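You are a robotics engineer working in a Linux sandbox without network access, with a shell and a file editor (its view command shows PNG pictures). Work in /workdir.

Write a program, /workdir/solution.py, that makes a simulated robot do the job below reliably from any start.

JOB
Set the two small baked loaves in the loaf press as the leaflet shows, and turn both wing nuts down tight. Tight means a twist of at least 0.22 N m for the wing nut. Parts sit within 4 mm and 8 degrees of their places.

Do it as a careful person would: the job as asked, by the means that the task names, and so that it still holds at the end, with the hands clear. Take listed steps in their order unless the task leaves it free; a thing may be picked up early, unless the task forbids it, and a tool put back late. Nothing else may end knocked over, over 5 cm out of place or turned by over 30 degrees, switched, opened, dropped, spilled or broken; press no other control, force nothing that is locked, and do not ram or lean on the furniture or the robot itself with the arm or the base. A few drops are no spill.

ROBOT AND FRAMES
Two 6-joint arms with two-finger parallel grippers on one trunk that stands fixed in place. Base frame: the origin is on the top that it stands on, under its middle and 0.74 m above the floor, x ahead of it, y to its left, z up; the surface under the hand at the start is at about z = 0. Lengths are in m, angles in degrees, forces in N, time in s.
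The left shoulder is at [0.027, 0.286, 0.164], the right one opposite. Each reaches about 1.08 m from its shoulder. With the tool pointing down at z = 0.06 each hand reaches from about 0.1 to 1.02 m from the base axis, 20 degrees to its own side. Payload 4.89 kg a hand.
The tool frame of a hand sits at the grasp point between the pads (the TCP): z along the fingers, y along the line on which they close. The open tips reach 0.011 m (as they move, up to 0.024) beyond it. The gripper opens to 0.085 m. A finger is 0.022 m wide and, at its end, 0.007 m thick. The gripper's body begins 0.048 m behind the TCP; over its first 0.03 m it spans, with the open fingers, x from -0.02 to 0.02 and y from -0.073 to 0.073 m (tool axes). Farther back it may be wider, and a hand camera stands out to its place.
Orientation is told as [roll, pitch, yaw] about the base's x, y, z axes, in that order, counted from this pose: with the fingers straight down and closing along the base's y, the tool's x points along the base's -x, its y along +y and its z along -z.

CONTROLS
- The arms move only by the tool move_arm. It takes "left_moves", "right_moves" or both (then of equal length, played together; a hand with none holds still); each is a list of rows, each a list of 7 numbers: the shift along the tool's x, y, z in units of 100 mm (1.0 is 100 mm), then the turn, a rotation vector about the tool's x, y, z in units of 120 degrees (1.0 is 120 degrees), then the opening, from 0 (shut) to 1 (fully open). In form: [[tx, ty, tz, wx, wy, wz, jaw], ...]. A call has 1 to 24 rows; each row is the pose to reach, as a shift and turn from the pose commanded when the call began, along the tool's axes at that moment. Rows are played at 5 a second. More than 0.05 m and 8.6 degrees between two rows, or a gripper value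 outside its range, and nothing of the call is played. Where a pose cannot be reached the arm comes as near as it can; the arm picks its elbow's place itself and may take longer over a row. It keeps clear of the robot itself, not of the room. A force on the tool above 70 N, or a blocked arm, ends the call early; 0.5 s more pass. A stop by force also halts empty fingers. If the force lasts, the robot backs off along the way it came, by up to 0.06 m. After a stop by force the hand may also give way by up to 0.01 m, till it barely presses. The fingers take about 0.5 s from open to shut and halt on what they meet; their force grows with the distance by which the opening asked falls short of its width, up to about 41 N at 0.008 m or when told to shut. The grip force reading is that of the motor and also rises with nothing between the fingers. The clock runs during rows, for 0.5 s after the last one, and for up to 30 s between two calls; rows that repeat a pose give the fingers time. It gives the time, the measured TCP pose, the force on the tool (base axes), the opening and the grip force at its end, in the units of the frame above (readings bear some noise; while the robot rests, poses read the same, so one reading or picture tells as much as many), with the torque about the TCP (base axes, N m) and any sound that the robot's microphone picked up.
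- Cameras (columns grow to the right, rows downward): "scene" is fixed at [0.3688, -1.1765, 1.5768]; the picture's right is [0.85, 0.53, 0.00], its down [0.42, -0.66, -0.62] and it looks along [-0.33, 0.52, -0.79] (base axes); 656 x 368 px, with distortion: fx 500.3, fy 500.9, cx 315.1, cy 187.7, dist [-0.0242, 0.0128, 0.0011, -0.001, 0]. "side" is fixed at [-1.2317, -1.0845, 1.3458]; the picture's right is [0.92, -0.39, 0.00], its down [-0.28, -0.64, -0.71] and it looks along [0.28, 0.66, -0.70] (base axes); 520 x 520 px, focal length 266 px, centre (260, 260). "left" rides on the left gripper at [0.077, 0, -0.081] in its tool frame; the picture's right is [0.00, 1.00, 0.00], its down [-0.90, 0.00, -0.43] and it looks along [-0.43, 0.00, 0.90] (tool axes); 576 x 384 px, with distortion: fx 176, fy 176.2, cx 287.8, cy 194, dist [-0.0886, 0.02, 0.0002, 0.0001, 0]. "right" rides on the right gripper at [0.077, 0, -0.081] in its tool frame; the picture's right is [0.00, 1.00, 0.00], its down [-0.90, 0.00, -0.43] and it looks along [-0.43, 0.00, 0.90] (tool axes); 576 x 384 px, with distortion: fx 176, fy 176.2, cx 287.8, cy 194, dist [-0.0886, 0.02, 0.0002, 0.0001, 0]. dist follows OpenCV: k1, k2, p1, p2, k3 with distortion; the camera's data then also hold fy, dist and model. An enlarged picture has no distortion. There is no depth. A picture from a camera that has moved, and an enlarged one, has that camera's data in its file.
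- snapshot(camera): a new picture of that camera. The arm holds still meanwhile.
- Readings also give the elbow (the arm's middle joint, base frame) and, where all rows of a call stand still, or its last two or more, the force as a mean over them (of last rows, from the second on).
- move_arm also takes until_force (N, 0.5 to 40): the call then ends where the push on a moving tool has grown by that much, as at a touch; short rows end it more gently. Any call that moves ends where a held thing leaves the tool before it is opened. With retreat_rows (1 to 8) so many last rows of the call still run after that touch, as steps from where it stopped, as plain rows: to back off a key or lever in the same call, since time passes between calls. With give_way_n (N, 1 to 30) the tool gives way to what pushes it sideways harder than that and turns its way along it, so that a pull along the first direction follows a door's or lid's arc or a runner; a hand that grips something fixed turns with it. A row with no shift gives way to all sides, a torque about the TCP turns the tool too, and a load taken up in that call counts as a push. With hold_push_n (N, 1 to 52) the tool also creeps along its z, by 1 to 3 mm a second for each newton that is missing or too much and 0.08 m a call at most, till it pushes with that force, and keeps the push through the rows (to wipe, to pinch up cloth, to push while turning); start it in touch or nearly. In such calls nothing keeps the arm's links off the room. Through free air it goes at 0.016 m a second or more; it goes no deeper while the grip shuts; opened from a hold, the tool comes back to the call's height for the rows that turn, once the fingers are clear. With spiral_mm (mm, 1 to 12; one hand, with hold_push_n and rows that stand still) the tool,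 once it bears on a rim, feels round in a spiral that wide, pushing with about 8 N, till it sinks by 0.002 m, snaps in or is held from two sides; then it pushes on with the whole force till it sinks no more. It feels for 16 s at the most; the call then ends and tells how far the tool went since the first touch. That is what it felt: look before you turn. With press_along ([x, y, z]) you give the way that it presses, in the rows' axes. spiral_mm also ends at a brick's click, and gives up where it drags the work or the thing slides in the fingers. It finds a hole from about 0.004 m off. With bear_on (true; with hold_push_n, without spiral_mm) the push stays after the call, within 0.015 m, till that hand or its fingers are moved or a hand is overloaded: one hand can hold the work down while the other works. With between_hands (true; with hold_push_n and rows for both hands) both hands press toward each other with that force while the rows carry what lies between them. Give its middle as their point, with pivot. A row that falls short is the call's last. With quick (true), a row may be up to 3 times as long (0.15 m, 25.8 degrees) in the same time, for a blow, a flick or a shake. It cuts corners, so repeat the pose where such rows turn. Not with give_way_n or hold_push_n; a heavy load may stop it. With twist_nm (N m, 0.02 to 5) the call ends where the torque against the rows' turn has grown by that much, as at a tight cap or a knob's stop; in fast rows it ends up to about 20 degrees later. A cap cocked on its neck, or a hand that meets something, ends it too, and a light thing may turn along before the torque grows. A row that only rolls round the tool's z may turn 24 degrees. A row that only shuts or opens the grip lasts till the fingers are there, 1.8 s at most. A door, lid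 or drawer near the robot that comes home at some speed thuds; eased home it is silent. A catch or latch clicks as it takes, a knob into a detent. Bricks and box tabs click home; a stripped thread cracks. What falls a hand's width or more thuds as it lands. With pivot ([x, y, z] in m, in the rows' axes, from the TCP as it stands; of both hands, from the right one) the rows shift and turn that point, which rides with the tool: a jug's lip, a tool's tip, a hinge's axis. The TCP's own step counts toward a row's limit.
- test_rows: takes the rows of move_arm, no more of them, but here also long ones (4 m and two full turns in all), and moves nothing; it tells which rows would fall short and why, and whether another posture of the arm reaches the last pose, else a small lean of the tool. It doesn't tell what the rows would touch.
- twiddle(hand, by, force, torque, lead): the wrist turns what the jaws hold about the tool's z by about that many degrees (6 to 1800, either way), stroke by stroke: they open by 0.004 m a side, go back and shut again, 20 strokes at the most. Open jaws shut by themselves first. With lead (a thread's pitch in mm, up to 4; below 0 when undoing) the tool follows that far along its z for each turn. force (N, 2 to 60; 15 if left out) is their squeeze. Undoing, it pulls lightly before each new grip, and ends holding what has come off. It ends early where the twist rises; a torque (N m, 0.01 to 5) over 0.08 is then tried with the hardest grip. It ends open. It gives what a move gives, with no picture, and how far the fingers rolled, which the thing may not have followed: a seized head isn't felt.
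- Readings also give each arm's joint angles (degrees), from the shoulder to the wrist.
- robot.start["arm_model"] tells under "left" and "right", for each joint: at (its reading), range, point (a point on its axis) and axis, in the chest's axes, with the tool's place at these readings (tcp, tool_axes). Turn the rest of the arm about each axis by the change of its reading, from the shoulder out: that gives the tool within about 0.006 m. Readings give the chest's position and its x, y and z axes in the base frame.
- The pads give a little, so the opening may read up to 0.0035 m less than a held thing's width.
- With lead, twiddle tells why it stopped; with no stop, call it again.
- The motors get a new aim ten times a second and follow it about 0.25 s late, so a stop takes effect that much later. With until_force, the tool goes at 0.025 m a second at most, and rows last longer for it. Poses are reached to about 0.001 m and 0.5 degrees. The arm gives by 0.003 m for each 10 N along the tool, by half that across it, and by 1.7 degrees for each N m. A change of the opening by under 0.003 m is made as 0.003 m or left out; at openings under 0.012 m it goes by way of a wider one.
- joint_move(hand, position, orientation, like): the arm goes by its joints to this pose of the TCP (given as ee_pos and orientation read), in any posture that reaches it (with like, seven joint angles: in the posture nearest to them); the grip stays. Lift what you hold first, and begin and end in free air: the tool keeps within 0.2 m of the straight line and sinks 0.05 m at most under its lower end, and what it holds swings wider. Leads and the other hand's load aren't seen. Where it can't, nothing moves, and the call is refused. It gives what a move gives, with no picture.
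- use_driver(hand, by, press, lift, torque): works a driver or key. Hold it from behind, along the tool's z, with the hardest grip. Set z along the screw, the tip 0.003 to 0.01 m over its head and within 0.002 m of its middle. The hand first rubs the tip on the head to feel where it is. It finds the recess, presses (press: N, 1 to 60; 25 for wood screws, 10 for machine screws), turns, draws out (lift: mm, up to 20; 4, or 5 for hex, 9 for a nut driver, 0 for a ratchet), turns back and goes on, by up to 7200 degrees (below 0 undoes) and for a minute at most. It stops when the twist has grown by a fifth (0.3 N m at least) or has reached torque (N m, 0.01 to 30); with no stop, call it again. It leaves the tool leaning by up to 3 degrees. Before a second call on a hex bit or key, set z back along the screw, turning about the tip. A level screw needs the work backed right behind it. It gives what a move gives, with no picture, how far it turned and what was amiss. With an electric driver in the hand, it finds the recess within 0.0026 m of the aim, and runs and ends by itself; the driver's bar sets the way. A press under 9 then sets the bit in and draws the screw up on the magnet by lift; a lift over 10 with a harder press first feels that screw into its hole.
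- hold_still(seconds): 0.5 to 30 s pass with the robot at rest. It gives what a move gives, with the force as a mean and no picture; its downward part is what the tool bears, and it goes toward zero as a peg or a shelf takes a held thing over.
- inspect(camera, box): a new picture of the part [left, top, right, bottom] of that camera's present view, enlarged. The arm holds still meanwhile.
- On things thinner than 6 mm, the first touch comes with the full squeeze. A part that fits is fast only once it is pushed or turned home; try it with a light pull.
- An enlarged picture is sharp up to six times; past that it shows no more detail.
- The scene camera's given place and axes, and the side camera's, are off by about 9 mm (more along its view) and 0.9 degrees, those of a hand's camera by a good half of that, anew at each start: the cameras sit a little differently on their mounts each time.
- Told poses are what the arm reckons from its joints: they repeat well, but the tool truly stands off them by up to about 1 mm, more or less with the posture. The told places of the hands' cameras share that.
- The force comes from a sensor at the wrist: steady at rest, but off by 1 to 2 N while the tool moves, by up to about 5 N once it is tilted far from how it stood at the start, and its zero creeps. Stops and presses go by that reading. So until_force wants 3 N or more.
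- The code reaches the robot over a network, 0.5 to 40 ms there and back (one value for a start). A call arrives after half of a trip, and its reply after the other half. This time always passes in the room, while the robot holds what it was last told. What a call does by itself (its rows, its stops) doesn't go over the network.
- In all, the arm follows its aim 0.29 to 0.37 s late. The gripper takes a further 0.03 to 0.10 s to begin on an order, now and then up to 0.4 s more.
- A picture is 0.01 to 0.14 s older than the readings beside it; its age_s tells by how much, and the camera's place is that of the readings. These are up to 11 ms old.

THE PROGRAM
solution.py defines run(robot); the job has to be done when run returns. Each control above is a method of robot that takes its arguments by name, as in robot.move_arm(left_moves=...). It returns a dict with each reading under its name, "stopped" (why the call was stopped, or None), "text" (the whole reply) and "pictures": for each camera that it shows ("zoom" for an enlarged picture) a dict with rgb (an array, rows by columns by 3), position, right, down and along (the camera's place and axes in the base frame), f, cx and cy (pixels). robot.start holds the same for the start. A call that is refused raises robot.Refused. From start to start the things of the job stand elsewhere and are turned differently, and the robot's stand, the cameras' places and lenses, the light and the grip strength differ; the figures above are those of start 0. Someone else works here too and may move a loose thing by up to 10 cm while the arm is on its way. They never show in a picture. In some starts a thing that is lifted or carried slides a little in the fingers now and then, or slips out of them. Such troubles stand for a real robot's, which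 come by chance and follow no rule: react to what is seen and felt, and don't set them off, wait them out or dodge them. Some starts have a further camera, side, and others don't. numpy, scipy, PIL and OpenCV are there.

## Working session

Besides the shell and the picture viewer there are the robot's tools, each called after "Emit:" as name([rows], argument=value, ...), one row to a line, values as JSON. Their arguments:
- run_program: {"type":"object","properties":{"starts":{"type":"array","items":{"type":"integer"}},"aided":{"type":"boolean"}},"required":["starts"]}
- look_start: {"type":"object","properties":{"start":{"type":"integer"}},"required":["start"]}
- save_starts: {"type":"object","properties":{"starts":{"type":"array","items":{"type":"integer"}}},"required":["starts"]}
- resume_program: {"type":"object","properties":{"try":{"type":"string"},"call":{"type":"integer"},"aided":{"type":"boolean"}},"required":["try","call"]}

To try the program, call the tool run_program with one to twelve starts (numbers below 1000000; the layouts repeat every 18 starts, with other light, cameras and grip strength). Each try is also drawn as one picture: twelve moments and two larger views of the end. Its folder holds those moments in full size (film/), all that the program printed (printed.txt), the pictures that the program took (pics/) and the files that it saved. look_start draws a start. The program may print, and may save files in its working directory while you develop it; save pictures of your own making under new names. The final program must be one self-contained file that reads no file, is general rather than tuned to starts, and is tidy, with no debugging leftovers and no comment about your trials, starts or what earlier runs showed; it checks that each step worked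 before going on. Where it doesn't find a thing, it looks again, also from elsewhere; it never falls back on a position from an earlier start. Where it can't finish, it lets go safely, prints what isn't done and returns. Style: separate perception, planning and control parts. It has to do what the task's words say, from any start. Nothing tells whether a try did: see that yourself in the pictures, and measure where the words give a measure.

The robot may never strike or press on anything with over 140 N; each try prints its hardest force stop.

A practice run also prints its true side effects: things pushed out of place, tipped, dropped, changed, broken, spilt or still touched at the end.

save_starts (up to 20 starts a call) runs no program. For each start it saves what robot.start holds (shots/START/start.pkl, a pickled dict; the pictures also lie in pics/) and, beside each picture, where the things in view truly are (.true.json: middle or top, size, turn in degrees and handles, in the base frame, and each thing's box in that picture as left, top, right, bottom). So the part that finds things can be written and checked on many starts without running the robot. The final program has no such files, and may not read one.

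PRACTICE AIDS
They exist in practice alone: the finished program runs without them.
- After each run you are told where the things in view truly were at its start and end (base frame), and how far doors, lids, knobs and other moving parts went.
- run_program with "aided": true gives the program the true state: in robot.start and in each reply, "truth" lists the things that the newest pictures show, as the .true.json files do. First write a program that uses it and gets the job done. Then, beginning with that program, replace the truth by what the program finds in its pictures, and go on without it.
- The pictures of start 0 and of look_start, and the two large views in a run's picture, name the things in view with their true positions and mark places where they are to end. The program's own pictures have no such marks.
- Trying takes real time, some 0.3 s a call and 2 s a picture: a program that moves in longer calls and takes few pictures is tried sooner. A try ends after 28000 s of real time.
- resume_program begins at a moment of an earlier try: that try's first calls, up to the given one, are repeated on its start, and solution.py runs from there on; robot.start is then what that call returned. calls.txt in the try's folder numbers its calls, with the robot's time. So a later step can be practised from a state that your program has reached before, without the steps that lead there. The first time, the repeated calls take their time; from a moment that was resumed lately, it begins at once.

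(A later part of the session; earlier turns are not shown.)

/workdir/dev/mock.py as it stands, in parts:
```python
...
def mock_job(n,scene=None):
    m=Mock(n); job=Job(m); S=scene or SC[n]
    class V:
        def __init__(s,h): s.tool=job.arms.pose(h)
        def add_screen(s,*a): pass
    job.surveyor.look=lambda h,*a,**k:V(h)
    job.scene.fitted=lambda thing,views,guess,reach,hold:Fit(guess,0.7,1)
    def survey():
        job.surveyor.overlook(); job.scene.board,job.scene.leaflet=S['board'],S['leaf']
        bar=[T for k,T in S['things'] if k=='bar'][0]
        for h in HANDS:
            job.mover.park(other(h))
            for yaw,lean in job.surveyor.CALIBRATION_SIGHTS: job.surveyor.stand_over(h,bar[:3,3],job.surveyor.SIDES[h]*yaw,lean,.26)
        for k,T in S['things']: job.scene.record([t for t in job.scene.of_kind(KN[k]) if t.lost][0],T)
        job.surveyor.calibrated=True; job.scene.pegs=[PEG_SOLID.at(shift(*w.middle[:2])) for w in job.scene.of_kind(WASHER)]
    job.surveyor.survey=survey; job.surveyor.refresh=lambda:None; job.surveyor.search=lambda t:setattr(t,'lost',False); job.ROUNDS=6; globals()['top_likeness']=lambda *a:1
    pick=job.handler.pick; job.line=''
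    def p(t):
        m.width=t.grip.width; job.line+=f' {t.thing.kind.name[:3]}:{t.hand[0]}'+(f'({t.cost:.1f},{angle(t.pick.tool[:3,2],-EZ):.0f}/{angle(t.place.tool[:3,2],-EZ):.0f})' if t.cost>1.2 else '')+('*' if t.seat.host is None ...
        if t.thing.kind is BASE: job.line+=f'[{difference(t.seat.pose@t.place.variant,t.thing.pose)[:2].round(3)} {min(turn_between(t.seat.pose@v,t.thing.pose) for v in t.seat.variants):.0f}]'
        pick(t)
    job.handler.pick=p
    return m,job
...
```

```bash
cd /workdir && cat src/u_surveyor.py src/s_arms.py src/f_scene.py
```

```text
def vantage(camera, point, yaw, lean, length):
    """The tool pose that sets a hand's camera at a distance from a point."""
    axes = turn(EZ, yaw) @ turn(EY, lean) @ DOWN
    return moved(axes, point - transform(axes, camera.mount[:3, 3] + length * EZ))


class Surveyor:
    """Moves the hand cameras about to calibrate them and to find things."""
    OVERLOOKS = {"left": ((0.46, 0.23), (0.26, 0.29)), "right": ((0.46, -0.18), (0.26, -0.25))}
    HALVES = {"left": (-0.04, 0.54), "right": (-0.5, 0.1)}
    SIDES = {"left": 1, "right": -1}
    CALIBRATION_SIGHTS = ((90, 10), (20, 30), (-20, -25), (-90, 25))  # yaw and lean
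    SEARCH_SIGHTS, CLOSE_SIGHTS = ((-90, 10), (0, -12)), ((90, 24), (0, -26), (-90, 24))
    SWEEP = [np.array([x, y, 0.02]) for x in (0.2, 0.45, 0.68) for y in (-0.48, -0.24, 0.0, 0.24, 0.48)]
    GOOD_CALIBRATION = 0.5
    HEIGHTS = (0.4, 0.36, 0.43)

    def __init__(self, mover, cameras, scene):
        self.mover, self.cameras, self.scene = mover, cameras, scene
        self.heights = itertools.cycle(self.HEIGHTS)
        self.calibrated = False
        self.missed = set()  # the parts that have been searched for everywhere in vain

    def look(self, hand, points, tiles=1):
        view = self.cameras[hand].look_at(points, tiles)
        if self.scene.leaflet is not None:
            view.add_screen(LEAFLET_SHAPE, self.scene.leaflet)
        return view

    def _look_past_load(self, hand, points):
        view, load = self.look(hand, points, tiles=2), self.mover.load
        if load and load.hand == hand:
            view.add_screen(load.thing.kind.shape, view.tool @ load.in_hand)
        return view

    def overlook(self):
        """For each hand, views of its half of the table, from another height than the last time."""
        views, height = {}, next(self.heights)
        for hand, spots in self.OVERLOOKS.items():
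            corners = np.array([(x, y, 0.02) for x in Scene.REGION[:2] for y in self.HALVES[hand]])
            views[hand] = []
            for x, y in spots:
                self.mover.travel(hand, shift(x, y, height) @ turn(EZ, -90 * self.SIDES[hand]) @ DOWN)
                views[hand].append(self._look_past_load(hand, corners))
            self.mover.park(hand)
        return views

    def survey(self):
        """Finds the board, calibrates both cameras on the bar, and then finds all the parts."""
        self.scene.leaflet = None
        by_hand = self.overlook()
        views = by_hand["left"] + by_hand["right"]
        for hand in HANDS:
            self.cameras[hand].green = board_hue(by_hand[hand])
            for view in by_hand[hand]:
                view.green = self.cameras[hand].green
        self._find_furniture(views)
        bar = Finder(BAR, views, Scene.REGION, self.scene).rough_pose()
        if bar is None:
            raise Setback("the bar is not in sight")
        for hand in HANDS:
            self._calibrate(hand, bar, by_hand[hand])
        self._find_furniture(views)
        for view in views:
            view.add_screen(LEAFLET_SHAPE, self.scene.leaflet)
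        self._find_lost(self.scene.things, views, Scene.REGION)
        self.scene.pegs = [PEG_SOLID.at(shift(*washer.middle[:2])) for washer in self.scene.of_kind(WASHER) if not washer.lost]
        self.calibrated = True

    def _find_furniture(self, views):
        board = find_board(views, Scene.REGION)
        if board is None:
            raise Setback("the board is not in sight")
        self.scene.board, self.scene.leaflet = board, find_leaflet(views, board)

    def _find_lost(self, things, views, region):
        """Checks the loose parts that the views show, and finds the given lost ones and those that have gone from their places."""
        scene, held = self.scene, self.mover.load and self.mover.load.thing
        loose = [thing for thing in scene.things if thing is not held and (thing is scene.base or not thing.placed)]
        gone = [thing for thing in loose if not thing.lost and Finder(thing.kind, views, region, scene).misses(thing)]
        for thing in gone:
            scene.lose(thing)
        for kind in KINDS:
            wanted = [thing for thing in loose if thing.kind is kind and thing.lost and thing in [*things, *gone]]
            for T in Finder(kind, views, region, scene).find(len(wanted)):
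                nearest = min((thing for thing in wanted if thing.lost), key=lambda thing: thing.pose is not None and distance(thing.pose, T))
                scene.record(nearest, T)

    def _calibrate(self, hand, bar, overlooks):
        camera, middle = self.cameras[hand], transform(bar, BAR.middle)
        around = transform(bar, block(310, 90, 0, 14))
        views = [self.look(hand, around) for _ in self._stations(hand, middle, self.CALIBRATION_SIGHTS, 0.26)]
        if len(views) < 3:
            raise Setback("there is no room to look at the bar")
        hold, best = belief([0.01, 0.01, 0.1 * MM], [0.05, 0.05, 3]), (None, 0.0)
        for offset in [0 * EX] + [7 * MM * sign * axis for axis in (EX, EY, EZ) for sign in (-1, 1)]:
            found = calibrated_mount(camera.told_mount, moved(camera.told_mount, offset), views + overlooks, BAR.shape, bar, hold)
            best = max(best, found, key=lambda entry: entry[1])
        if best[1] < self.GOOD_CALIBRATION:
            raise Setback(f"the {hand} camera's views do not agree")
        camera.mount = best[0]
        for view in overlooks:
            view.remount(camera.mount)

    def stand_over(self, hand, point, yaw, lean, length):
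        """Brings a camera as near to a wanted vantage as the room allows. Tells whether there is room at all."""
        self.mover.park(other(hand))
        reach = self.mover.router.reach(hand, floor=self.scene.unknown_height())
        inward = unit(np.array([0.36, 0.15 * self.SIDES[hand], point[2]]) - point)
        for pull, swerve, share, extra in itertools.product((0, 0.06, 0.12, 0.2), (0, 30, -30, 180), (1, 0.6, 0), (0, 0.02, 0.04, 0.07)):
            T = vantage(self.cameras[hand], point + pull * inward, yaw + swerve, share * lean, length + extra)
            if reach.check(T[None], self.mover.arms.opening[hand])[1][0] > 8 * MM and self.mover.way(hand, T):
                self.mover.travel(hand, T)
                return True
        return False

    def _stations(self, hand, point, sights, length):
        """Takes a camera to each of the sights of a point for which there is room."""
        return (yaw for yaw, lean in sights if self.stand_over(hand, point, self.SIDES[hand] * yaw, lean, length))

    def _look_round(self, place, reach, sights, length):
        """Views of the region round a place, and that region."""
        hand, region = HANDS[bool(place[1] < self.scene.board[1, 3])], square(place, reach)
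        corners = np.array([(x, y, z) for x in region[:2] for y in region[2:] for z in (0, place[2] + 0.02)])
        return [self._look_past_load(hand, corners) for _ in self._stations(hand, place, sights, length)], region

    def _search_round(self, thing, place):
        views, region = self._look_round(place * [1, 1, 0] + 0.02 * EZ, 0.12 + thing.kind.radius, self.SEARCH_SIGHTS, 0.33)
        if views:
            self._find_lost([thing], views, region)

    def _examine(self, thing):
        """Finds a part anew in close views from all round it, which show better how it lies."""
        radius = thing.kind.radius
        views, region = self._look_round(thing.middle, radius + 0.03, self.CLOSE_SIGHTS, 0.17 + 0.6 * radius)
        if len(views) > 1:
            self.scene.lose(thing)
            self._find_lost([thing], views, region)
            if thing.lost:
                self.scene.refute(thing)

    def search(self, thing):
        """Looks for a lost part: round where it was last seen, then over the whole table, and then place by place."""
        last = transform(self.scene.board, 0 * EZ) if thing.pose is None else thing.middle
        places = sorted(self.SWEEP, key=lambda place: np.linalg.norm(place - last))
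        for place in [last] * (thing.pose is not None) + [None] + places:
            if place is None:
                self.refresh()
            else:
                self._search_round(thing, place)
            if not thing.lost:
                self._examine(thing)
            if not thing.lost:
                return
        failure = Unfinished if thing in self.missed else Setback
        self.missed.add(thing)
        raise failure(f"a {thing.kind.name} is not to be found")

    def refresh(self):
        """Looks over the whole table for all the loose parts."""
        for hand in HANDS:
            self.mover.park(hand)
        self._find_lost(self.scene.things, sum(self.overlook().values(), []), Scene.REGION)


# ======================================================================================
# Control: moving the arms and taking pictures
# ======================================================================================

class Setback(Exception):
    """Something has not worked out, and may be tried again."""


class Unfinished(Exception):
    """A step of the job cannot be done."""


class Arms:
    """Both arms. Keeps the latest readings, and the poses and openings that were commanded."""
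    ROWS_PER_CALL, RESUMPTIONS = 24, 6

    def __init__(self, robot):
        self.robot, self.reading = robot, robot.start
        self.aim = {hand: self.pose(hand) for hand in HANDS}
        self.opening = {hand: min(self.gap(hand), FULL_OPENING) for hand in HANDS}

    def pose(self, hand):
        rotation = Rotation.from_euler("xyz", self.reading[f"{hand}_orientation"], degrees=True).as_matrix()
        return pose(rotation, self.reading[f"{hand}_ee_pos"]) @ DOWN

    def gap(self, hand):
        return self.reading[f"{hand}_finger_gap"]

    def squeeze(self, hand):
        return self.reading[f"{hand}_grip_force"]

    def force(self, hand):
        return np.array(self.reading[f"{hand}_contact_force"])

    def torque(self, hand):
        return np.array(self.reading[f"{hand}_ft_torque"])

    def play(self, hand, path, **options):
        """Plays a list of tool poses. Returns why it was stopped, or None.

        The robot may take a light grip for a lost one; the move then goes on.
        """
        resumptions = 0
        while path:
            calls = -(-len(path) // self.ROWS_PER_CALL)
            rows = path[:len(path) // calls]
            stopped, done = self._call(hand, rows, options), len(rows)
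            if stopped:
                resumptions += 1
                if "left the tool" not in stopped or self.opening[hand] == 0 or resumptions > self.RESUMPTIONS:
                    return stopped
                done = np.argmin([distance(T, self.aim[hand]) / ROW_STEP + turn_between(T, self.aim[hand]) / ROW_TURN for T in rows])
            path = path[done:]
        return None

    def can_play(self, hand, path):
        """Whether the robot itself expects to reach each of a few poses, one after the other."""
        try:
            reply = self.robot.test_rows(**self._rows(hand, path))
        except self.robot.Refused:
            return True
        return "every row is in reach" in reply["text"]

    def _call(self, hand, path, options):
        try:
            self.reading = self.robot.move_arm(**self._rows(hand, path), **options)
        except self.robot.Refused as refusal:
            raise Setback(f"the robot refused a move: {refusal}") from refusal
        stopped, now = self.reading["stopped"], self.pose(hand)
        slack = 1 if "out of reach" in self.reading["text"] else 4
        if stopped and "on the row's line" in stopped:
            self.aim[hand] = nearest_on_path([self.aim[hand]] + path, now)
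        elif stopped or "hold_push_n" in options:
            self.aim[hand] = now
        elif distance(now, path[-1]) > 3 * MM * slack or turn_between(now, path[-1]) > 1.5 * slack:
            self.aim[hand] = now
            raise Setback(f"the {hand} hand fell short of its aim")
        else:
            self.aim[hand] = path[-1]
        return stopped

    def _rows(self, hand, path):
        """The rows for a list of tool poses. Their turns count on past a half turn, as the wrist does."""
        rows, turned = [], np.zeros(3)
        for T in path:
            step = inverse(self.aim[hand]) @ T
            vector = np.degrees(rotation_vector(step))
            turned = min((vector + laps * 360 * unit(vector) for laps in (0, -1, 1)), key=lambda v: np.linalg.norm(v - turned))
            rows.append(np.r_[step[:3, 3] / 0.1, turned / 120, self.opening[hand] / FULL_OPENING].tolist())
        return {f"{hand}_moves": rows}

    def go(self, hand, target, step=0.03, **options):
        """Moves the tool straight to a pose."""
        return self.play(hand, straight(self.aim[hand], target, step), **options)

    def set_jaws(self, hand, opening):
        self.opening[hand] = float(np.clip(opening, 0, FULL_OPENING))
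        return self.play(hand, [self.aim[hand]])

    def rest(self, seconds=0.5):
        self.reading = self.robot.hold_still(seconds=seconds)

    def settle(self, hand):
        """Lets a free hand come to rest, and corrects the record of its commanded pose."""
        self.rest()
        self.aim[hand] = blend(self.aim[hand], self.pose(hand), [0.4])[0]


class HandCamera:
    """The camera on one hand, with the mount that places it on the tool."""
    SHARP_ZOOM = 6

    def __init__(self, arms, hand):
        self.arms, self.hand = arms, hand
        picture = arms.robot.start["pictures"][hand]
        self.size = np.array(picture["rgb"].shape[1::-1])
        self.lens = np.array([[picture["f"], 0, picture["cx"]], [0, picture.get("fy", picture["f"]), picture["cy"]], [0, 0, 1]])
        self.distortion = np.array(picture.get("dist", np.zeros(5)), float)
        self.mount = inverse(arms.pose(hand)) @ pose(self._told_axes(picture), picture["position"])
        self.told_mount, self.green = self.mount, np.array(PLAIN_GREEN)

    @staticmethod
    def _told_axes(picture):
        return Rotation.from_matrix(np.array([picture["right"], picture["down"], picture["along"]]).T).as_matrix()

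    def enlarge(self, middle, zoom):
        """A view of the part of the picture round a pixel."""
        half = self.size / 2 / np.clip(zoom, 1, self.SHARP_ZOOM)
        middle = np.clip(middle, half, self.size - half)
        box = np.round(np.r_[middle - half, middle + half]).astype(int).tolist()
        picture = self.arms.robot.inspect(camera=self.hand, box=box)["pictures"]["zoom"]
        tool = pose(self._told_axes(picture) @ self.told_mount[:3, :3].T, self.arms.pose(self.hand)[:3, 3])
        return View(picture["rgb"], picture["f"], (picture["cx"] - 0.5, picture["cy"] - 0.5), tool, self.mount)

    def _pixel_box(self, points, border):
        local = transform(inverse(self.arms.pose(self.hand) @ self.mount), points)
        local[:, 2] = np.maximum(local[:, 2], 0.02)
        local[:, :2] = np.clip(local[:, :2], -2 * local[:, 2:], 2 * local[:, 2:])
        pixels = cv2.projectPoints(local, np.zeros(3), np.zeros(3), self.lens, self.distortion)[0][:, 0]
        return np.clip(pixels.min(0) - border, 0, self.size), np.clip(pixels.max(0) + border, 0, self.size)

    def look_at(self, points, tiles=1):
        """The most enlarged view that shows all the points, stitched from tiles x tiles pictures."""
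        low, high = self._pixel_box(points, border=5)
        span = np.maximum(high - low, 1) / tiles
        zoom = (self.size / (span + 6 * (tiles > 1))).min()
        views = [self.enlarge(low + span * (np.array(place) + 0.5), zoom) for place in np.ndindex(tiles, tiles)]
        view = views[0] if tiles == 1 else stitched(views)
        view.green = self.green
        view.add_screen(hand_shape(round(self.arms.gap(self.hand), 3)), view.tool)
        return view


class Scene:
    """What is known of the work place: the robot's stand, the board, the leaflet and the parts."""
    REGION = (0.05, 0.64, -0.5, 0.54)
    SURROUNDINGS = [drum_solid(100, 0, 1200),                    # the robot's mast
                    box_solid(2000, 800, 0, 200, y=1050),        # the counter to the left, with its things
                    box_solid(400, 3000, 0, 1200, x=1050)]       # the wall ahead
    LOOSE_HEIGHT, PRESS_HEIGHT, LEAFLET_HEIGHT = 0.075, 0.17, 0.28

    def __init__(self, feet):
        self.fixtures = self.SURROUNDINGS + [drum_solid(165, 0, 55).at(shift(*foot[:2])) for foot in feet]
        self.board = self.leaflet = None
        self.pegs = []  # those of the board, on which the washers lie
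        self.things = [Thing(kind, lost=True) for kind in KINDS for _ in range(kind.count)]
        self.base = self.of_kind(BASE)[0]

    def of_kind(self, kind):
        return [thing for thing in self.things if thing.kind is kind]

    def known(self, without=()):
        return [thing for thing in self.things if not thing.lost and thing not in without]

    def unknown_height(self):
        """The height under which things may stand that are not where they are thought to be."""
        return self.LEAFLET_HEIGHT if self.leaflet is None else self.PRESS_HEIGHT if self.base.lost else self.LOOSE_HEIGHT

    def furniture(self):
        """The solids that have nothing to do with the job."""
        return self.fixtures + ([] if self.leaflet is None else [LEAFLET_SOLID.at(self.leaflet)])

    def bodies(self, without=()):
        """The solids of the parts and of the pegs."""
        return self.pegs + [solid for thing in self.known(without) for solid in thing.solids()]

    def floor(self):
        """The table and the bare board."""
        return Ground([] if self.board is None else [BOARD_SOLID.at(self.board)])

    def heap(self, without=()):
        """The table with the board and all that lies on them."""
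        return Ground(self.floor().solids + self.bodies(without))

    def solids(self, without=()):
        return self.furniture() + self.heap(without).solids

    def fitted(self, thing, views, guess, reach, hold):
        """A fit of a part's pose that leaves out the edges which other parts hide."""
        for view in views:
            view.blockers = [(near.kind.walls or near.kind.shape, near.pose) for near in self.known([thing])
                             if distance(near.pose, guess) < near.kind.radius + thing.kind.radius + 0.1]
        fit = fit_shape(thing.kind.shape, guess, views, reach, hold)
        if thing.kind.is_round:
            fit.pose = unspun(fit.pose, guess)
        return fit

    def refute(self, thing):
        """Notes that a close look has not shown a part in the pose on record."""
        thing.refuted += (thing.pose,)
        self.lose(thing)

    def lose(self, thing):
        """Marks a part as one to be searched for. What has been placed on the base is lost along with it."""
        for other_thing in self.things:
            other_thing.lost |= other_thing is thing or (thing is self.base and other_thing.placed)

    def record(self, thing, T):
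        """Notes where a part has been found. What has been placed on the base has moved along with it."""
        if thing is self.base and thing.pose is not None:
            T = min(T @ BASE.symmetries, key=lambda variant: turn_between(variant, thing.pose))
            for rider in self.things:
                if rider.placed and rider is not thing:
                    rider.pose, rider.lost = T @ inverse(thing.pose) @ rider.pose, False
        thing.pose, thing.lost = T, False
```

```bash
cd /workdir && (python3 dev/mock.py 18 19 20 21 22 23 24 25 26 > /tmp/m1.txt 2>&1 &) ; (python3 dev/mock.py 30 31 33 59 63 64 65 68 70 71 > /tmp/m2.txt 2>&1 &) ; sleep 150; cat /tmp/m1.txt /tmp/m2.txt
```

```text
Traceback (most recent call last):
  File "/workdir/src/x_job.py", line 64, in work
    step.work()
    ~~~~~~~~~^^
  File "/workdir/src/u_surveyor.py", line 56, in survey
    self.cameras[hand].green = board_hue(by_hand[hand])
                               ~~~~~~~~~^^^^^^^^^^^^^^^
  File "/workdir/src/e_finder.py", line 62, in board_hue
    hues = np.vstack([view.hues()[view.filled][::23] for view in views])
                      ^^^^^^^^^
AttributeError: 'V' object has no attribute 'hues'
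18  | rows 62 calls 12 cpu 0
Traceback (most recent call last):
  File "/workdir/src/x_job.py", line 64, in work
    step.work()
    ~~~~~~~~~^^
  File "/workdir/src/u_surveyor.py", line 56, in survey
    self.cameras[hand].green = board_hue(by_hand[hand])
                               ~~~~~~~~~^^^^^^^^^^^^^^^
  File "/workdir/src/e_finder.py", line 62, in board_hue
    hues = np.vstack([view.hues()[view.filled][::23] for view in views])
                      ^^^^^^^^^
AttributeError: 'V' object has no attribute 'hues'
19  | rows 61 calls 12 cpu 0
Traceback (most recent call last):
  File "/workdir/src/x_job.py", line 64, in work
    step.work()
    ~~~~~~~~~^^
  File "/workdir/src/u_surveyor.py", line 56, in survey
    self.cameras[hand].green = board_hue(by_hand[hand])
                               ~~~~~~~~~^^^^^^^^^^^^^^^
  File "/workdir/src/e_finder.py", line 62, in board_hue
    hues = np.vstack([view.hues()[view.filled][::23] for view in views])
                      ^^^^^^^^^
AttributeError: 'V' object has no attribute 'hues'
20  | rows 58 calls 12 cpu 0
Traceback (most recent call last):
  File "/workdir/src/x_job.py", line 64, in work
    step.work()
    ~~~~~~~~~^^
  File "/workdir/src/u_surveyor.py", line 56, in survey
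    self.cameras[hand].green = board_hue(by_hand[hand])
                               ~~~~~~~~~^^^^^^^^^^^^^^^
  File "/workdir/src/e_finder.py", line 62, in board_hue
    hues = np.vstack([view.hues()[view.filled][::23] for view in views])
                      ^^^^^^^^^
AttributeError: 'V' object has no attribute 'hues'
21  | rows 66 calls 12 cpu 0
Traceback (most recent call last):
  File "/workdir/src/x_job.py", line 64, in work
    step.work()
    ~~~~~~~~~^^
  File "/workdir/src/u_surveyor.py", line 56, in survey
    self.cameras[hand].green = board_hue(by_hand[hand])
                               ~~~~~~~~~^^^^^^^^^^^^^^^
  File "/workdir/src/e_finder.py", line 62, in board_hue
    hues = np.vstack([view.hues()[view.filled][::23] for view in views])
                      ^^^^^^^^^
AttributeError: 'V' object has no attribute 'hues'
22  | rows 58 calls 12 cpu 0
Traceback (most recent call last):
  File "/workdir/src/x_job.py", line 64, in work
    step.work()
    ~~~~~~~~~^^
  File "/workdir/src/u_surveyor.py", line 56, in survey
    self.cameras[hand].green = board_hue(by_hand[hand])
                               ~~~~~~~~~^^^^^^^^^^^^^^^
  File "/workdir/src/e_finder.py", line 62, in board_hue
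    hues = np.vstack([view.hues()[view.filled][::23] for view in views])
                      ^^^^^^^^^
AttributeError: 'V' object has no attribute 'hues'
23  | rows 61 calls 12 cpu 0
Traceback (most recent call last):
  File "/workdir/src/x_job.py", line 64, in work
    step.work()
    ~~~~~~~~~^^
  File "/workdir/src/u_surveyor.py", line 56, in survey
    self.cameras[hand].green = board_hue(by_hand[hand])
                               ~~~~~~~~~^^^^^^^^^^^^^^^
  File "/workdir/src/e_finder.py", line 62, in board_hue
    hues = np.vstack([view.hues()[view.filled][::23] for view in views])
                      ^^^^^^^^^
AttributeError: 'V' object has no attribute 'hues'
24  | rows 58 calls 12 cpu 0
Traceback (most recent call last):
  File "/workdir/src/x_job.py", line 64, in work
    step.work()
    ~~~~~~~~~^^
  File "/workdir/src/u_surveyor.py", line 56, in survey
    self.cameras[hand].green = board_hue(by_hand[hand])
                               ~~~~~~~~~^^^^^^^^^^^^^^^
  File "/workdir/src/e_finder.py", line 62, in board_hue
    hues = np.vstack([view.hues()[view.filled][::23] for view in views])
                      ^^^^^^^^^
AttributeError: 'V' object has no attribute 'hues'
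25  | rows 61 calls 12 cpu 0
Traceback (most recent call last):
  File "/workdir/src/x_job.py", line 64, in work
    step.work()
    ~~~~~~~~~^^
  File "/workdir/src/u_surveyor.py", line 56, in survey
    self.cameras[hand].green = board_hue(by_hand[hand])
                               ~~~~~~~~~^^^^^^^^^^^^^^^
  File "/workdir/src/e_finder.py", line 62, in board_hue
    hues = np.vstack([view.hues()[view.filled][::23] for view in views])
                      ^^^^^^^^^
AttributeError: 'V' object has no attribute 'hues'
26  | rows 61 calls 12 cpu 0
Traceback (most recent call last):
  File "/workdir/src/x_job.py", line 64, in work
    step.work()
    ~~~~~~~~~^^
  File "/workdir/src/u_surveyor.py", line 56, in survey
    self.cameras[hand].green = board_hue(by_hand[hand])
                               ~~~~~~~~~^^^^^^^^^^^^^^^
  File "/workdir/src/e_finder.py", line 62, in board_hue
    hues = np.vstack([view.hues()[view.filled][::23] for view in views])
                      ^^^^^^^^^
AttributeError: 'V' object has no attribute 'hues'
30  | rows 65 calls 12 cpu 0
Traceback (most recent call last):
  File "/workdir/src/x_job.py", line 64, in work
    step.work()
    ~~~~~~~~~^^
  File "/workdir/src/u_surveyor.py", line 56, in survey
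    self.cameras[hand].green = board_hue(by_hand[hand])
                               ~~~~~~~~~^^^^^^^^^^^^^^^
  File "/workdir/src/e_finder.py", line 62, in board_hue
    hues = np.vstack([view.hues()[view.filled][::23] for view in views])
                      ^^^^^^^^^
AttributeError: 'V' object has no attribute 'hues'
31  | rows 58 calls 12 cpu 0
Traceback (most recent call last):
  File "/workdir/src/x_job.py", line 64, in work
    step.work()
    ~~~~~~~~~^^
  File "/workdir/src/u_surveyor.py", line 56, in survey
    self.cameras[hand].green = board_hue(by_hand[hand])
                               ~~~~~~~~~^^^^^^^^^^^^^^^
  File "/workdir/src/e_finder.py", line 62, in board_hue
    hues = np.vstack([view.hues()[view.filled][::23] for view in views])
                      ^^^^^^^^^
AttributeError: 'V' object has no attribute 'hues'
33  | rows 61 calls 12 cpu 0
Traceback (most recent call last):
  File "/workdir/src/x_job.py", line 64, in work
    step.work()
    ~~~~~~~~~^^
  File "/workdir/src/u_surveyor.py", line 56, in survey
    self.cameras[hand].green = board_hue(by_hand[hand])
                               ~~~~~~~~~^^^^^^^^^^^^^^^
  File "/workdir/src/e_finder.py", line 62, in board_hue
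    hues = np.vstack([view.hues()[view.filled][::23] for view in views])
                      ^^^^^^^^^
AttributeError: 'V' object has no attribute 'hues'
59  | rows 61 calls 12 cpu 0
Traceback (most recent call last):
  File "/workdir/src/x_job.py", line 64, in work
    step.work()
    ~~~~~~~~~^^
  File "/workdir/src/u_surveyor.py", line 56, in survey
    self.cameras[hand].green = board_hue(by_hand[hand])
                               ~~~~~~~~~^^^^^^^^^^^^^^^
  File "/workdir/src/e_finder.py", line 62, in board_hue
    hues = np.vstack([view.hues()[view.filled][::23] for view in views])
                      ^^^^^^^^^
AttributeError: 'V' object has no attribute 'hues'
63  | rows 58 calls 12 cpu 0
Traceback (most recent call last):
  File "/workdir/src/x_job.py", line 64, in work
    step.work()
    ~~~~~~~~~^^
  File "/workdir/src/u_surveyor.py", line 56, in survey
    self.cameras[hand].green = board_hue(by_hand[hand])
                               ~~~~~~~~~^^^^^^^^^^^^^^^
  File "/workdir/src/e_finder.py", line 62, in board_hue
    hues = np.vstack([view.hues()[view.filled][::23] for view in views])
                      ^^^^^^^^^
AttributeError: 'V' object has no attribute 'hues'
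64  | rows 65 calls 12 cpu 0
Traceback (most recent call last):
  File "/workdir/src/x_job.py", line 64, in work
    step.work()
    ~~~~~~~~~^^
  File "/workdir/src/u_surveyor.py", line 56, in survey
    self.cameras[hand].green = board_hue(by_hand[hand])
                               ~~~~~~~~~^^^^^^^^^^^^^^^
  File "/workdir/src/e_finder.py", line 62, in board_hue
    hues = np.vstack([view.hues()[view.filled][::23] for view in views])
                      ^^^^^^^^^
AttributeError: 'V' object has no attribute 'hues'
65  | rows 58 calls 12 cpu 0
Traceback (most recent call last):
  File "/workdir/src/x_job.py", line 64, in work
    step.work()
    ~~~~~~~~~^^
  File "/workdir/src/u_surveyor.py", line 56, in survey
    self.cameras[hand].green = board_hue(by_hand[hand])
                               ~~~~~~~~~^^^^^^^^^^^^^^^
  File "/workdir/src/e_finder.py", line 62, in board_hue
    hues = np.vstack([view.hues()[view.filled][::23] for view in views])
                      ^^^^^^^^^
AttributeError: 'V' object has no attribute 'hues'
68  | rows 61 calls 12 cpu 0
Traceback (most recent call last):
  File "/workdir/src/x_job.py", line 64, in work
    step.work()
    ~~~~~~~~~^^
  File "/workdir/src/u_surveyor.py", line 56, in survey
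    self.cameras[hand].green = board_hue(by_hand[hand])
                               ~~~~~~~~~^^^^^^^^^^^^^^^
  File "/workdir/src/e_finder.py", line 62, in board_hue
    hues = np.vstack([view.hues()[view.filled][::23] for view in views])
                      ^^^^^^^^^
AttributeError: 'V' object has no attribute 'hues'
70  | rows 58 calls 12 cpu 0
Traceback (most recent call last):
  File "/workdir/src/x_job.py", line 64, in work
    step.work()
    ~~~~~~~~~^^
  File "/workdir/src/u_surveyor.py", line 56, in survey
    self.cameras[hand].green = board_hue(by_hand[hand])
                               ~~~~~~~~~^^^^^^^^^^^^^^^
  File "/workdir/src/e_finder.py", line 62, in board_hue
    hues = np.vstack([view.hues()[view.filled][::23] for view in views])
                      ^^^^^^^^^
AttributeError: 'V' object has no attribute 'hues'
71  | rows 58 calls 12 cpu 0
```

```bash
cd /workdir && sed -i 's/    job.handler.pick=p$/    job.handler.pick=p; job.steps=job._steps()/' dev/mock.py && (python3 dev/mock.py 18 19 20 21 22 23 24 25 26 > /tmp/m1.txt 2>&1 &) ; (python3 dev/mock.py 30 31 33 59 63 64 65 68 70 71 > /tmp/m2.txt 2>&1 &) ; sleep 100; head -c 3000 /tmp/m1.txt; head -c 2000 /tmp/m2.txt
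```

```text
18  bas:l*[[0.036 0.004] 14] mou:l mou:l loa:r(1.7,30/30) loa:r(1.8,30/30) pla:r pla:r spa:l spa:l bar:l was:l was:l win:l win:l(3.0,0/64)* win:r | rows 3111 calls 503 cpu 41
30  bas:r*[[ 0.048 -0.001] 17] mou:l mou:l loa:r(1.7,30/30) loa:r(1.8,30/30) pla:r pla:r spa:l spa:l bar:l was:l was:l win:l(2.8,0/64)* win:l win:r(3.0,0/64)* win:r | rows 3159 calls 516 cpu 75
```

```bash
cd /workdir && cat src/d_kinds.py src/n_room.py
```

```text
def box_solid(length, width, bottom, top, x=0.0, y=0.0, radius=0.0):
    return Solid(shift(x * MM, y * MM, (bottom + top) / 2 * MM), MM * np.array([length, width, top - bottom]) / 2, radius * MM)


def drum_solid(diameter, bottom, top, x=0.0):
    return box_solid(diameter, diameter, bottom, top, x, radius=diameter / 2)


@dataclass
class Rest:
    """A way in which a part can lie on a level floor."""
    tip: np.ndarray         # its turn from upright
    period: float           # the turn about the vertical that brings it to the same look
    usual: bool = True
    rolls: bool = False     # whether it may also have rolled about its own z
    raised: float = 0.0     # the height of a holder under it

    @property
    def tilt(self):
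        return angle(self.tip[:3, 2], EZ)


@dataclass
class Kind:
    name: str
    count: int
    material: str
    shape: Shape
    solids: list
    rests: list
    turns: int              # how many turns about its z leave it looking the same
    least_score: float      # a right fit to a close view scores more than this
    flips: bool = False     # whether it is the same upside down
    yaw_step: float = 15.0  # how finely its turn has to be guessed before a fit
    walls: Shape = None     # if it is hollow
    colour_level: float = 0.7  # the share of its height at which its colour shows best from above
    teeters: tuple = ()     # tilts from which it falls upright, for standing it up with a less steep hand

    def __post_init__(self):
        corners = self.shape.corners
        self.middle = (corners.min(0) + corners.max(0)) / 2
        self.radius = np.linalg.norm(corners - self.middle, axis=1).max()
        self.skin = np.vstack([corners, self.shape.samples[:, :3]])
        self.surface = sparse(np.vstack([self.skin, self.shape.face_points()]), np.clip(self.radius / 14, 2 * MM, 7 * MM))
        self.centre = np.average([solid.frame[:3, 3] for solid in self.solids], 0, [solid.half.prod() for solid in self.solids])  # of its mass
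        flips = [np.eye(4), shift(z=2 * self.middle[2]) @ turn(EX, 180)][:1 + self.flips]
        self.symmetries = np.array([turn(EZ, 360 * k / self.turns) @ flip for flip in flips for k in range(self.turns)])

    @property
    def is_round(self):
        return self.turns > 2

    @property
    def landings(self):
        """The ways in which it may be let go on a level floor."""
        return [rest for rest in self.rests if rest.usual and not rest.raised] + [Rest(tip, 360) for tip in self.teeters]

    def landed(self, T):
        """The pose in which it comes to rest when it is let go on a level floor."""
        if not any(5 < angle(T[:3, 2], EZ) < angle(tip[:3, 2], EZ) + 10 for tip in self.teeters):
            return T
        points = transform(T, self.skin)
        pivot = points[points[:, 2].argmin()]
        return shift(*pivot) @ aligning(T[:3, 2], EZ) @ shift(*-pivot) @ T

    def is_alike(self, A, B):
        """Whether it looks about the same in two poses."""
        return any(distance(A, T) < 4 * MM and turn_between(A, T) < 10 for T in B @ self.symmetries)

    def lying(self, rest, yaw):
        """Its pose in a rest with its middle at the origin."""
        return turn(EZ, yaw) @ rest.tip @ shift(*-self.middle)


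UPRIGHT = np.eye(4)
BASE = Kind("base", 1, "blue", base_shape(),
            [box_solid(290, 100, 0, SEAT_Z)] + [box_solid(*ridge) for ridge in RIDGES]
            + [drum_solid(*size, x) for x in (-STUD_X, STUD_X) for size in ((15, SEAT_Z, SHOULDER_Z), (8, SHOULDER_Z, STUD_TOP_Z))],
            [Rest(UPRIGHT, 180)], turns=2, least_score=0.38, yaw_step=3)
BAR = Kind("bar", 1, "wood", bar_shape(), [box_solid(284, 32, 0, 14)],
           [Rest(UPRIGHT, 180), Rest(turn(EX, 90), 180, usual=False)], turns=2, least_score=0.55, flips=True, yaw_step=2)
MOULD = Kind("mould", 2, "grey", mould_shape(),
             [box_solid(91.5, 2.5, 0, 54, y=y) for y in (-27.5, 27.5)]
             + [box_solid(2.5, 57.5, 0, 54, x=x) for x in (-44.5, 44.5)] + [box_solid(91.5, 57.5, 0, 3)],
             [Rest(UPRIGHT, 180), Rest(turn(EX, 180), 180, usual=False)]
             + [Rest(turn(axis, tip), 180, usual=False) for axis in (EX, EY) for tip in (-90, 90)],
             turns=2, least_score=0.38, yaw_step=7.5, walls=mould_walls(), colour_level=1)
PLATE = Kind("plate", 2, "grey", plate_shape(), [box_solid(83, 49, 0, 8), drum_solid(16, 8, 29)],
             [Rest(UPRIGHT, 180), Rest(turn(EX, 131), 360, usual=False), Rest(turn(EY, 149), 360, usual=False),
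              Rest(turn(EX, 180), 180, usual=False)], turns=2, least_score=0.4, yaw_step=7.5, teeters=(turn(EX, 50), turn(EY, 60)))
LOAF = Kind("loaf", 2, "crust", Shape(3 * MM).add_solid(block(82, 48, 0, 40, inset=5.5), 5.5 * MM, creases=False),
            [box_solid(82, 48, 0, 40, radius=5)],
            [Rest(UPRIGHT, 180), Rest(turn(EX, 90), 180, usual=False), Rest(turn(EY, 90), 180, usual=False)],
            turns=2, least_score=0.33, flips=True, yaw_step=7.5)
SPACER = Kind("spacer", 2, "wood", tube_shape(32, 17.3, 30, 2.5 * MM), [drum_solid(32, 0, 30)],
              [Rest(UPRIGHT, 0), Rest(turn(EX, 90), 180, rolls=True)], turns=24, least_score=0.5, flips=True, yaw_step=22.5)
WASHER = Kind("washer", 2, "grey", tube_shape(24, 8.8, 4, 2 * MM), [drum_solid(24, 0, 4)],
              [Rest(UPRIGHT, 0, raised=8 * MM), Rest(UPRIGHT, 0)], turns=24, least_score=0.5, flips=True)
NUT = Kind("wing nut", 2, "grey", nut_shape(), [drum_solid(17, 0, 12), box_solid(42, 3.7, 4, 21)],
           [Rest(UPRIGHT, 180), Rest(turn(EX, 90), 360, rolls=True), Rest(turn(EX, 124), 360, usual=False)],
           turns=2, least_score=0.52, yaw_step=20, teeters=(turn(EX, 26),))
KINDS = (BASE, BAR, MOULD, PLATE, LOAF, SPACER, WASHER, NUT)

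BOARD_SHAPE = Shape(12 * MM).add_solid(block(680, 310, 0, 12, inset=1), 1 * MM, creases=False)
BOARD_SOLID = box_solid(680, 310, 0, 12)
PEG_SOLID = drum_solid(13, 12, 25)
LEAFLET_SHAPE = Shape(12 * MM).add_solid(block(420, 326, -0.5, 0.5, y=163), creases=False)
LEAFLET_SOLID = box_solid(424, 332, -150, 4, y=163)
LEAFLET_BEHIND_BOARD = shift(y=0.164) @ turn(EX, 54)


@dataclass(eq=False)
class Thing:
    kind: Kind
    pose: np.ndarray = None  # where it is, or was last seen
    lost: bool = False
    placed: bool = False
    refuted: tuple = ()      # poses in which a close look has not shown it

    @property
    def middle(self):
        return transform(self.pose, self.kind.middle)

    def resting_belief(self):
        """How far a closer look may correct the pose of the part where it rests."""
        upright, lying = abs(self.pose[2, 2]) > 0.9995, abs(self.pose[2, 2]) < 0.03
        if upright or lying:
            return resting_belief(self.pose, True, lying and any(rest.rolls for rest in self.kind.rests), 3 * MM)
        return belief([3 * MM, 3 * MM, 0.4 * MM], [1.5, 1.5, 5])

    def solids(self):
        return [solid.at(self.pose) for solid in self.kind.solids]


@functools.lru_cache(256)
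def hand_balls(gap):
    """Balls that fill the gripper at an opening, in the tool frame: those of its body, then the fingers'."""
    y, z = gap / 2 / MM, finger_reach(gap) / MM
    body = [(0, 0, -120, 42), (0, 0, -155, 41), (0, 0, -190, 41), (0, 0, -225, 44), (0, 0, -260, 46),
            (80, 0, -99, 20), (52, 0, -115, 13), (-42, 0, -96, 18), (-42, 0, -112, 18),
            (0, 9, -68, 21), (0, -9, -68, 21), (0, 24, -88, 21), (0, -24, -88, 21)]
    finger = [(x, y + 3.5, z - back, 3.7) for x in (-7.5, 0, 7.5) for back in (3.7, 10, 17, 25, 33)]
    finger += [(x, y + out, z, 0) for x in (-10.5, 10.5) for out in (0, 7)]
    finger += [(0, y + 7, z - back, 7) for back in (13, 24, 35)]
    for x in (-1, 1):
        finger += list(string_of_balls((5 * x, y + 25, z - 51), (5 * x, 61, -85), 10, 4))
        finger += list(string_of_balls((11 * x, y + 9, z - 46), (11 * x, 13, -77), 9, 4))
    return MM * np.array(body), MM * np.vstack([finger, np.array(finger) * [1, -1, 1, 1]])


class Room:
    """The solids and balls that a moving arm has to keep clear of."""
    FAR = 0.03

    def __init__(self, solids, balls):
        self.solids, self.balls = solids, balls

    def clearance(self, centres, radii, floor=0.0):
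        """For each row of balls, its least distance from anything in the room, up to FAR."""
        gaps = np.minimum(centres[..., 2] - radii - floor, self.FAR)
        low, high = centres.min((0, 1)) - radii.max() - self.FAR, centres.max((0, 1)) + radii.max() + self.FAR
        radii = np.broadcast_to(radii, gaps.shape)
        for solid in self.solids:
            if (solid.low < high).all() and (solid.high > low).all():
                near = centres[..., 2] - radii < solid.high[2] + self.FAR
                gaps[near] = np.minimum(gaps[near], solid.distances(centres[near]) - radii[near])
        for ball in self.balls:
            if (ball[:3] - ball[3] < high).all() and (ball[:3] + ball[3] > low).all():
                gaps = np.minimum(gaps, np.linalg.norm(centres - ball[:3], axis=-1) - ball[3] - radii)
        return gaps.min(1)


def placed_balls(poses, balls):
    return np.einsum("nij,mj->nmi", poses[:, :3, :3], balls[:, :3]) + poses[:, None, :3, 3]


def ball_gaps(centres, radii, other_centres, other_radii):
    """Row by row, the least distance between two sets of balls."""
    squares = (centres ** 2).sum(-1)[:, :, None] + (other_centres ** 2).sum(-1)[:, None] - 2 * centres @ other_centres.swapaxes(1, 2)
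    return (np.sqrt(np.abs(squares)) - radii[:, None] - other_radii).min((1, 2))


@functools.lru_cache(1)
def open_hand_balls():
    """A few balls that fill the fully open hand: those of the gripper, then those of the wrist behind it."""
    body, fingers = hand_balls(FULL_OPENING)
    balls = np.vstack([body, fingers[fingers[:, 3] > 5 * MM]])
    return balls[balls[:, 2] > -0.14], balls[balls[:, 2] <= -0.14]


class Reach:
    """Tells where one arm can go in a room."""
    ARM_MARGIN, BODY_MARGIN = 16 * MM, 2 * MM
    SELF_MARGIN = 26 * MM  # the robot will not bring its own parts any nearer to each other
    BLOCKED = -2 * MM

    def __init__(self, kinematics, room, floor):
        self.kinematics, self.room = kinematics, room
        self.floor = floor  # the height that the hand and its load have to stay above

    def check(self, poses, gap, load=None):
        """Joint angles and clearances of a stack of tool poses; the clearance is -1 where out of reach."""
        angles, reached = self.kinematics.solve(poses)
        clearance = np.where(reached, Room.FAR, -1.0)
        body, fingers = hand_balls(round(gap, 3))
        for balls in (fingers, body + [0, 0, 0, self.BODY_MARGIN], load):
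            alive = clearance > self.BLOCKED
            if balls is not None and alive.any():
                gaps = self.room.clearance(placed_balls(poses[alive], balls), balls[:, 3], self.floor)
                clearance[alive] = np.minimum(clearance[alive], gaps)
        alive = clearance > self.BLOCKED
        if alive.any():
            clearance[alive] = np.minimum(clearance[alive], self._arm_clearance(angles[alive], poses[alive], load))
        return angles, clearance

    def _arm_clearance(self, angles, poses, load):
        """How far the arm's links stay from the room, from each other and from the hand and its load."""
        arm = self.kinematics
        link, centres, radii = arm.link_of_ball, arm.link_centres(angles), arm.balls[:, 3]
        gripper, wrist = open_hand_balls()
        pairs = [(placed_balls(poses, gripper), gripper[:, 3] + self.SELF_MARGIN, link < 4),
                 (placed_balls(poses, wrist), wrist[:, 3] + self.SELF_MARGIN, link < 2),
                 (centres[:, link > 2], radii[link > 2] + self.SELF_MARGIN + 8 * MM, link < 2)]
        if load is not None:
            pairs.append((placed_balls(poses, load[::4]), load[::4, 3] + self.ARM_MARGIN, link < 4))
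        gaps = [ball_gaps(places, sizes, centres[:, near], radii[near]) for places, sizes, near in pairs]
        return np.min(gaps + [self.room.clearance(centres[:, link > 0], radii[link > 0] + self.ARM_MARGIN)], 0)


def arm_balls(kinematics, angles):
    """Balls that the other arm has to keep out of, in the base frame."""
    hand = np.vstack(open_hand_balls())
    centres = np.vstack([kinematics.link_centres(angles)[0], placed_balls(kinematics.poses(angles), hand)[0]])
    return np.c_[centres, np.r_[kinematics.balls[:, 3], hand[:, 3]] + Reach.SELF_MARGIN]


def load_balls(kind, in_hand):
    """Points all over a held part, in the tool frame."""
    points = sparse(kind.skin, 8 * MM)
    return np.c_[transform(in_hand, points), np.full(len(points), 2 * MM)]
```

```bash
sleep 420; cat /tmp/m1.txt /tmp/m2.txt
```

```text
18  bas:l*[[0.036 0.004] 14] mou:l mou:l loa:r(1.7,30/30) loa:r(1.8,30/30) pla:r pla:r spa:l spa:l bar:l was:l was:l win:l win:l(3.0,0/64)* win:r | rows 3111 calls 503 cpu 41
19  bas:l*[[0.051 0.004] 84] mou:l mou:l loa:r(1.7,30/30) loa:r(2.0,29/30) pla:r pla:r spa:l spa:l(1.4,30/30) bar:l was:l was:l win:r(3.0,0/64)* win:r win:r(2.7,0/64)* win:r | rows 3264 calls 523 cpu 70
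20  win:r(5.5,0/64)* mou:l mou:l loa:r(1.6,25/30) loa:r* loa:r(1.9,30/30) pla:r pla:r spa:l spa:l(1.3,30/30) bar:l was:l was:l win:l win:l(2.9,0/64)* win:l | rows 3220 calls 518 cpu 53
21  bas:l*[[0.047 0.016] 14] mou:l mou:l loa:r(1.8,30/30) loa:r(4.3,7/15)* loa:r(1.8,30/30) pla:r pla:r spa:l spa:l(3.1,46/45) bar:l was:l was:l win:l(2.9,0/64)* win:l win:l(3.1,0/64)* win:r | rows 3254 calls 538 cpu 79
22  win:r(4.2,0/64)* win:l(7.0,12/52)* mou:l mou:l loa:r(1.7,29/30) loa:r(1.8,31/30) pla:r pla:r spa:l spa:l(1.9,22/45) bar:l was:l was:l win:l win:r | rows 3136 calls 501 cpu 31
23  win:r(3.8,0/64)* mou:l mou:l loa:l(2.0,30/30) loa:r(1.8,30/30) pla:r pla:r spa:l(4.6,60/60) spa:l(5.0,47/15)* spa:l(3.0,45/45) bar:l was:l was:l win:l win:r | rows 3093 calls 500 cpu 35
24  win:l(2.6,0/64)* mou:l mou:l loa:r(1.8,30/30) loa:r(1.9,30/30) pla:r pla:r spa:l spa:l(3.1,46/45) bar:l was:l was:l win:l win:r(3.0,0/64)* win:r | rows 3078 calls 496 cpu 48
25  mou:l mou:l loa:r(1.7,30/30) loa:r(1.8,31/30) pla:r pla:r spa:l spa:l(2.8,45/45) bar:l was:l was:l win:l win:r | rows 2930 calls 462 cpu 32
26  bas:r*[[0.056 0.002] 23] mou:l mou:l loa:r(1.6,30/30) loa:r(1.7,30/30) pla:r pla:r spa:l spa:l(3.2,46/45) bar:l was:l was:r win:r win:r(3.2,0/64)* win:r | rows 3046 calls 497 cpu 51
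30  bas:r*[[ 0.048 -0.001] 17] mou:l mou:l loa:r(1.7,30/30) loa:r(1.8,30/30) pla:r pla:r spa:l spa:l bar:l was:l was:l win:l(2.8,0/64)* win:l win:r(3.0,0/64)* win:r | rows 3159 calls 516 cpu 75
31  bas:l*[[0.062 0.001] 29] win:l(3.5,0/64)* mou:l mou:l loa:r(1.7,30/30) loa:r(1.8,30/30) pla:r pla:r spa:l spa:l(3.1,46/45) bar:l was:l was:l win:l win:l(3.2,0/64)* win:l | rows 3196 calls 520 cpu 46
Setback: no hand can take a wing nut where it lies.
Setback: no hand can take a wing nut where it lies.
Setback: no hand can take a wing nut where it lies.
Setback: no hand can take a wing nut where it lies.
Setback: no hand can take a wing nut where it lies.
   UNFINISHED the wing nuts it has been tried too often
33  bas:l*[[ 0.062 -0.022] 20] win:r(3.2,0/64)* mou:l mou:l loa:r(1.7,29/30) loa:r(3.0,42/30) pla:r pla:r spa:l spa:l(3.1,46/45) bar:l was:l was:l win:l | rows 1542 calls 319 cpu 38
59  win:r(3.7,0/64)* mou:l mou:l loa:l(2.0,30/30) loa:r(1.8,30/30) pla:r pla:r spa:l(4.6,60/60) spa:l(4.3,37/15)* spa:l(2.9,45/45) bar:l was:l was:l win:l win:r | rows 3098 calls 500 cpu 31
63  mou:l mou:l loa:r(1.7,30/30) loa:r* loa:r(1.8,30/30) pla:r pla:r spa:l spa:l(3.1,47/45) bar:l was:l was:l win:l win:l(3.3,0/64)* win:r | rows 3135 calls 502 cpu 50
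64  mou:l mou:l loa:r(1.7,30/30) loa:r(1.9,30/30) pla:r pla:r spa:l spa:l(1.3,15/15) bar:l was:l was:l win:l(3.0,0/64)* win:l win:l(3.1,0/64)* win:r | rows 3089 calls 500 cpu 78
65  mou:l mou:l loa:l(1.9,30/30) loa:r(1.8,30/30) pla:r pla:r spa:l spa:l(2.2,30/30) bar:l was:l was:l win:l(2.6,0/64)* win:l win:r(3.0,0/64)* win:r | rows 3114 calls 501 cpu 81
68  win:r(2.8,0/64)* mou:l mou:l loa:r(1.6,29/30) loa:r(1.7,30/30) pla:r pla:r spa:r spa:l bar:l was:l was:r win:r win:l(2.7,0/64)* win:l | rows 3123 calls 503 cpu 48
70  bas:l*[[ 0.045 -0.   ] 17] mou:l mou:l loa:r(1.8,30/30) loa:r(1.9,31/30) pla:r pla:r spa:l spa:l(1.5,30/30) bar:l was:l was:l win:l win:r(3.2,0/64)* win:r | rows 3100 calls 501 cpu 49
```

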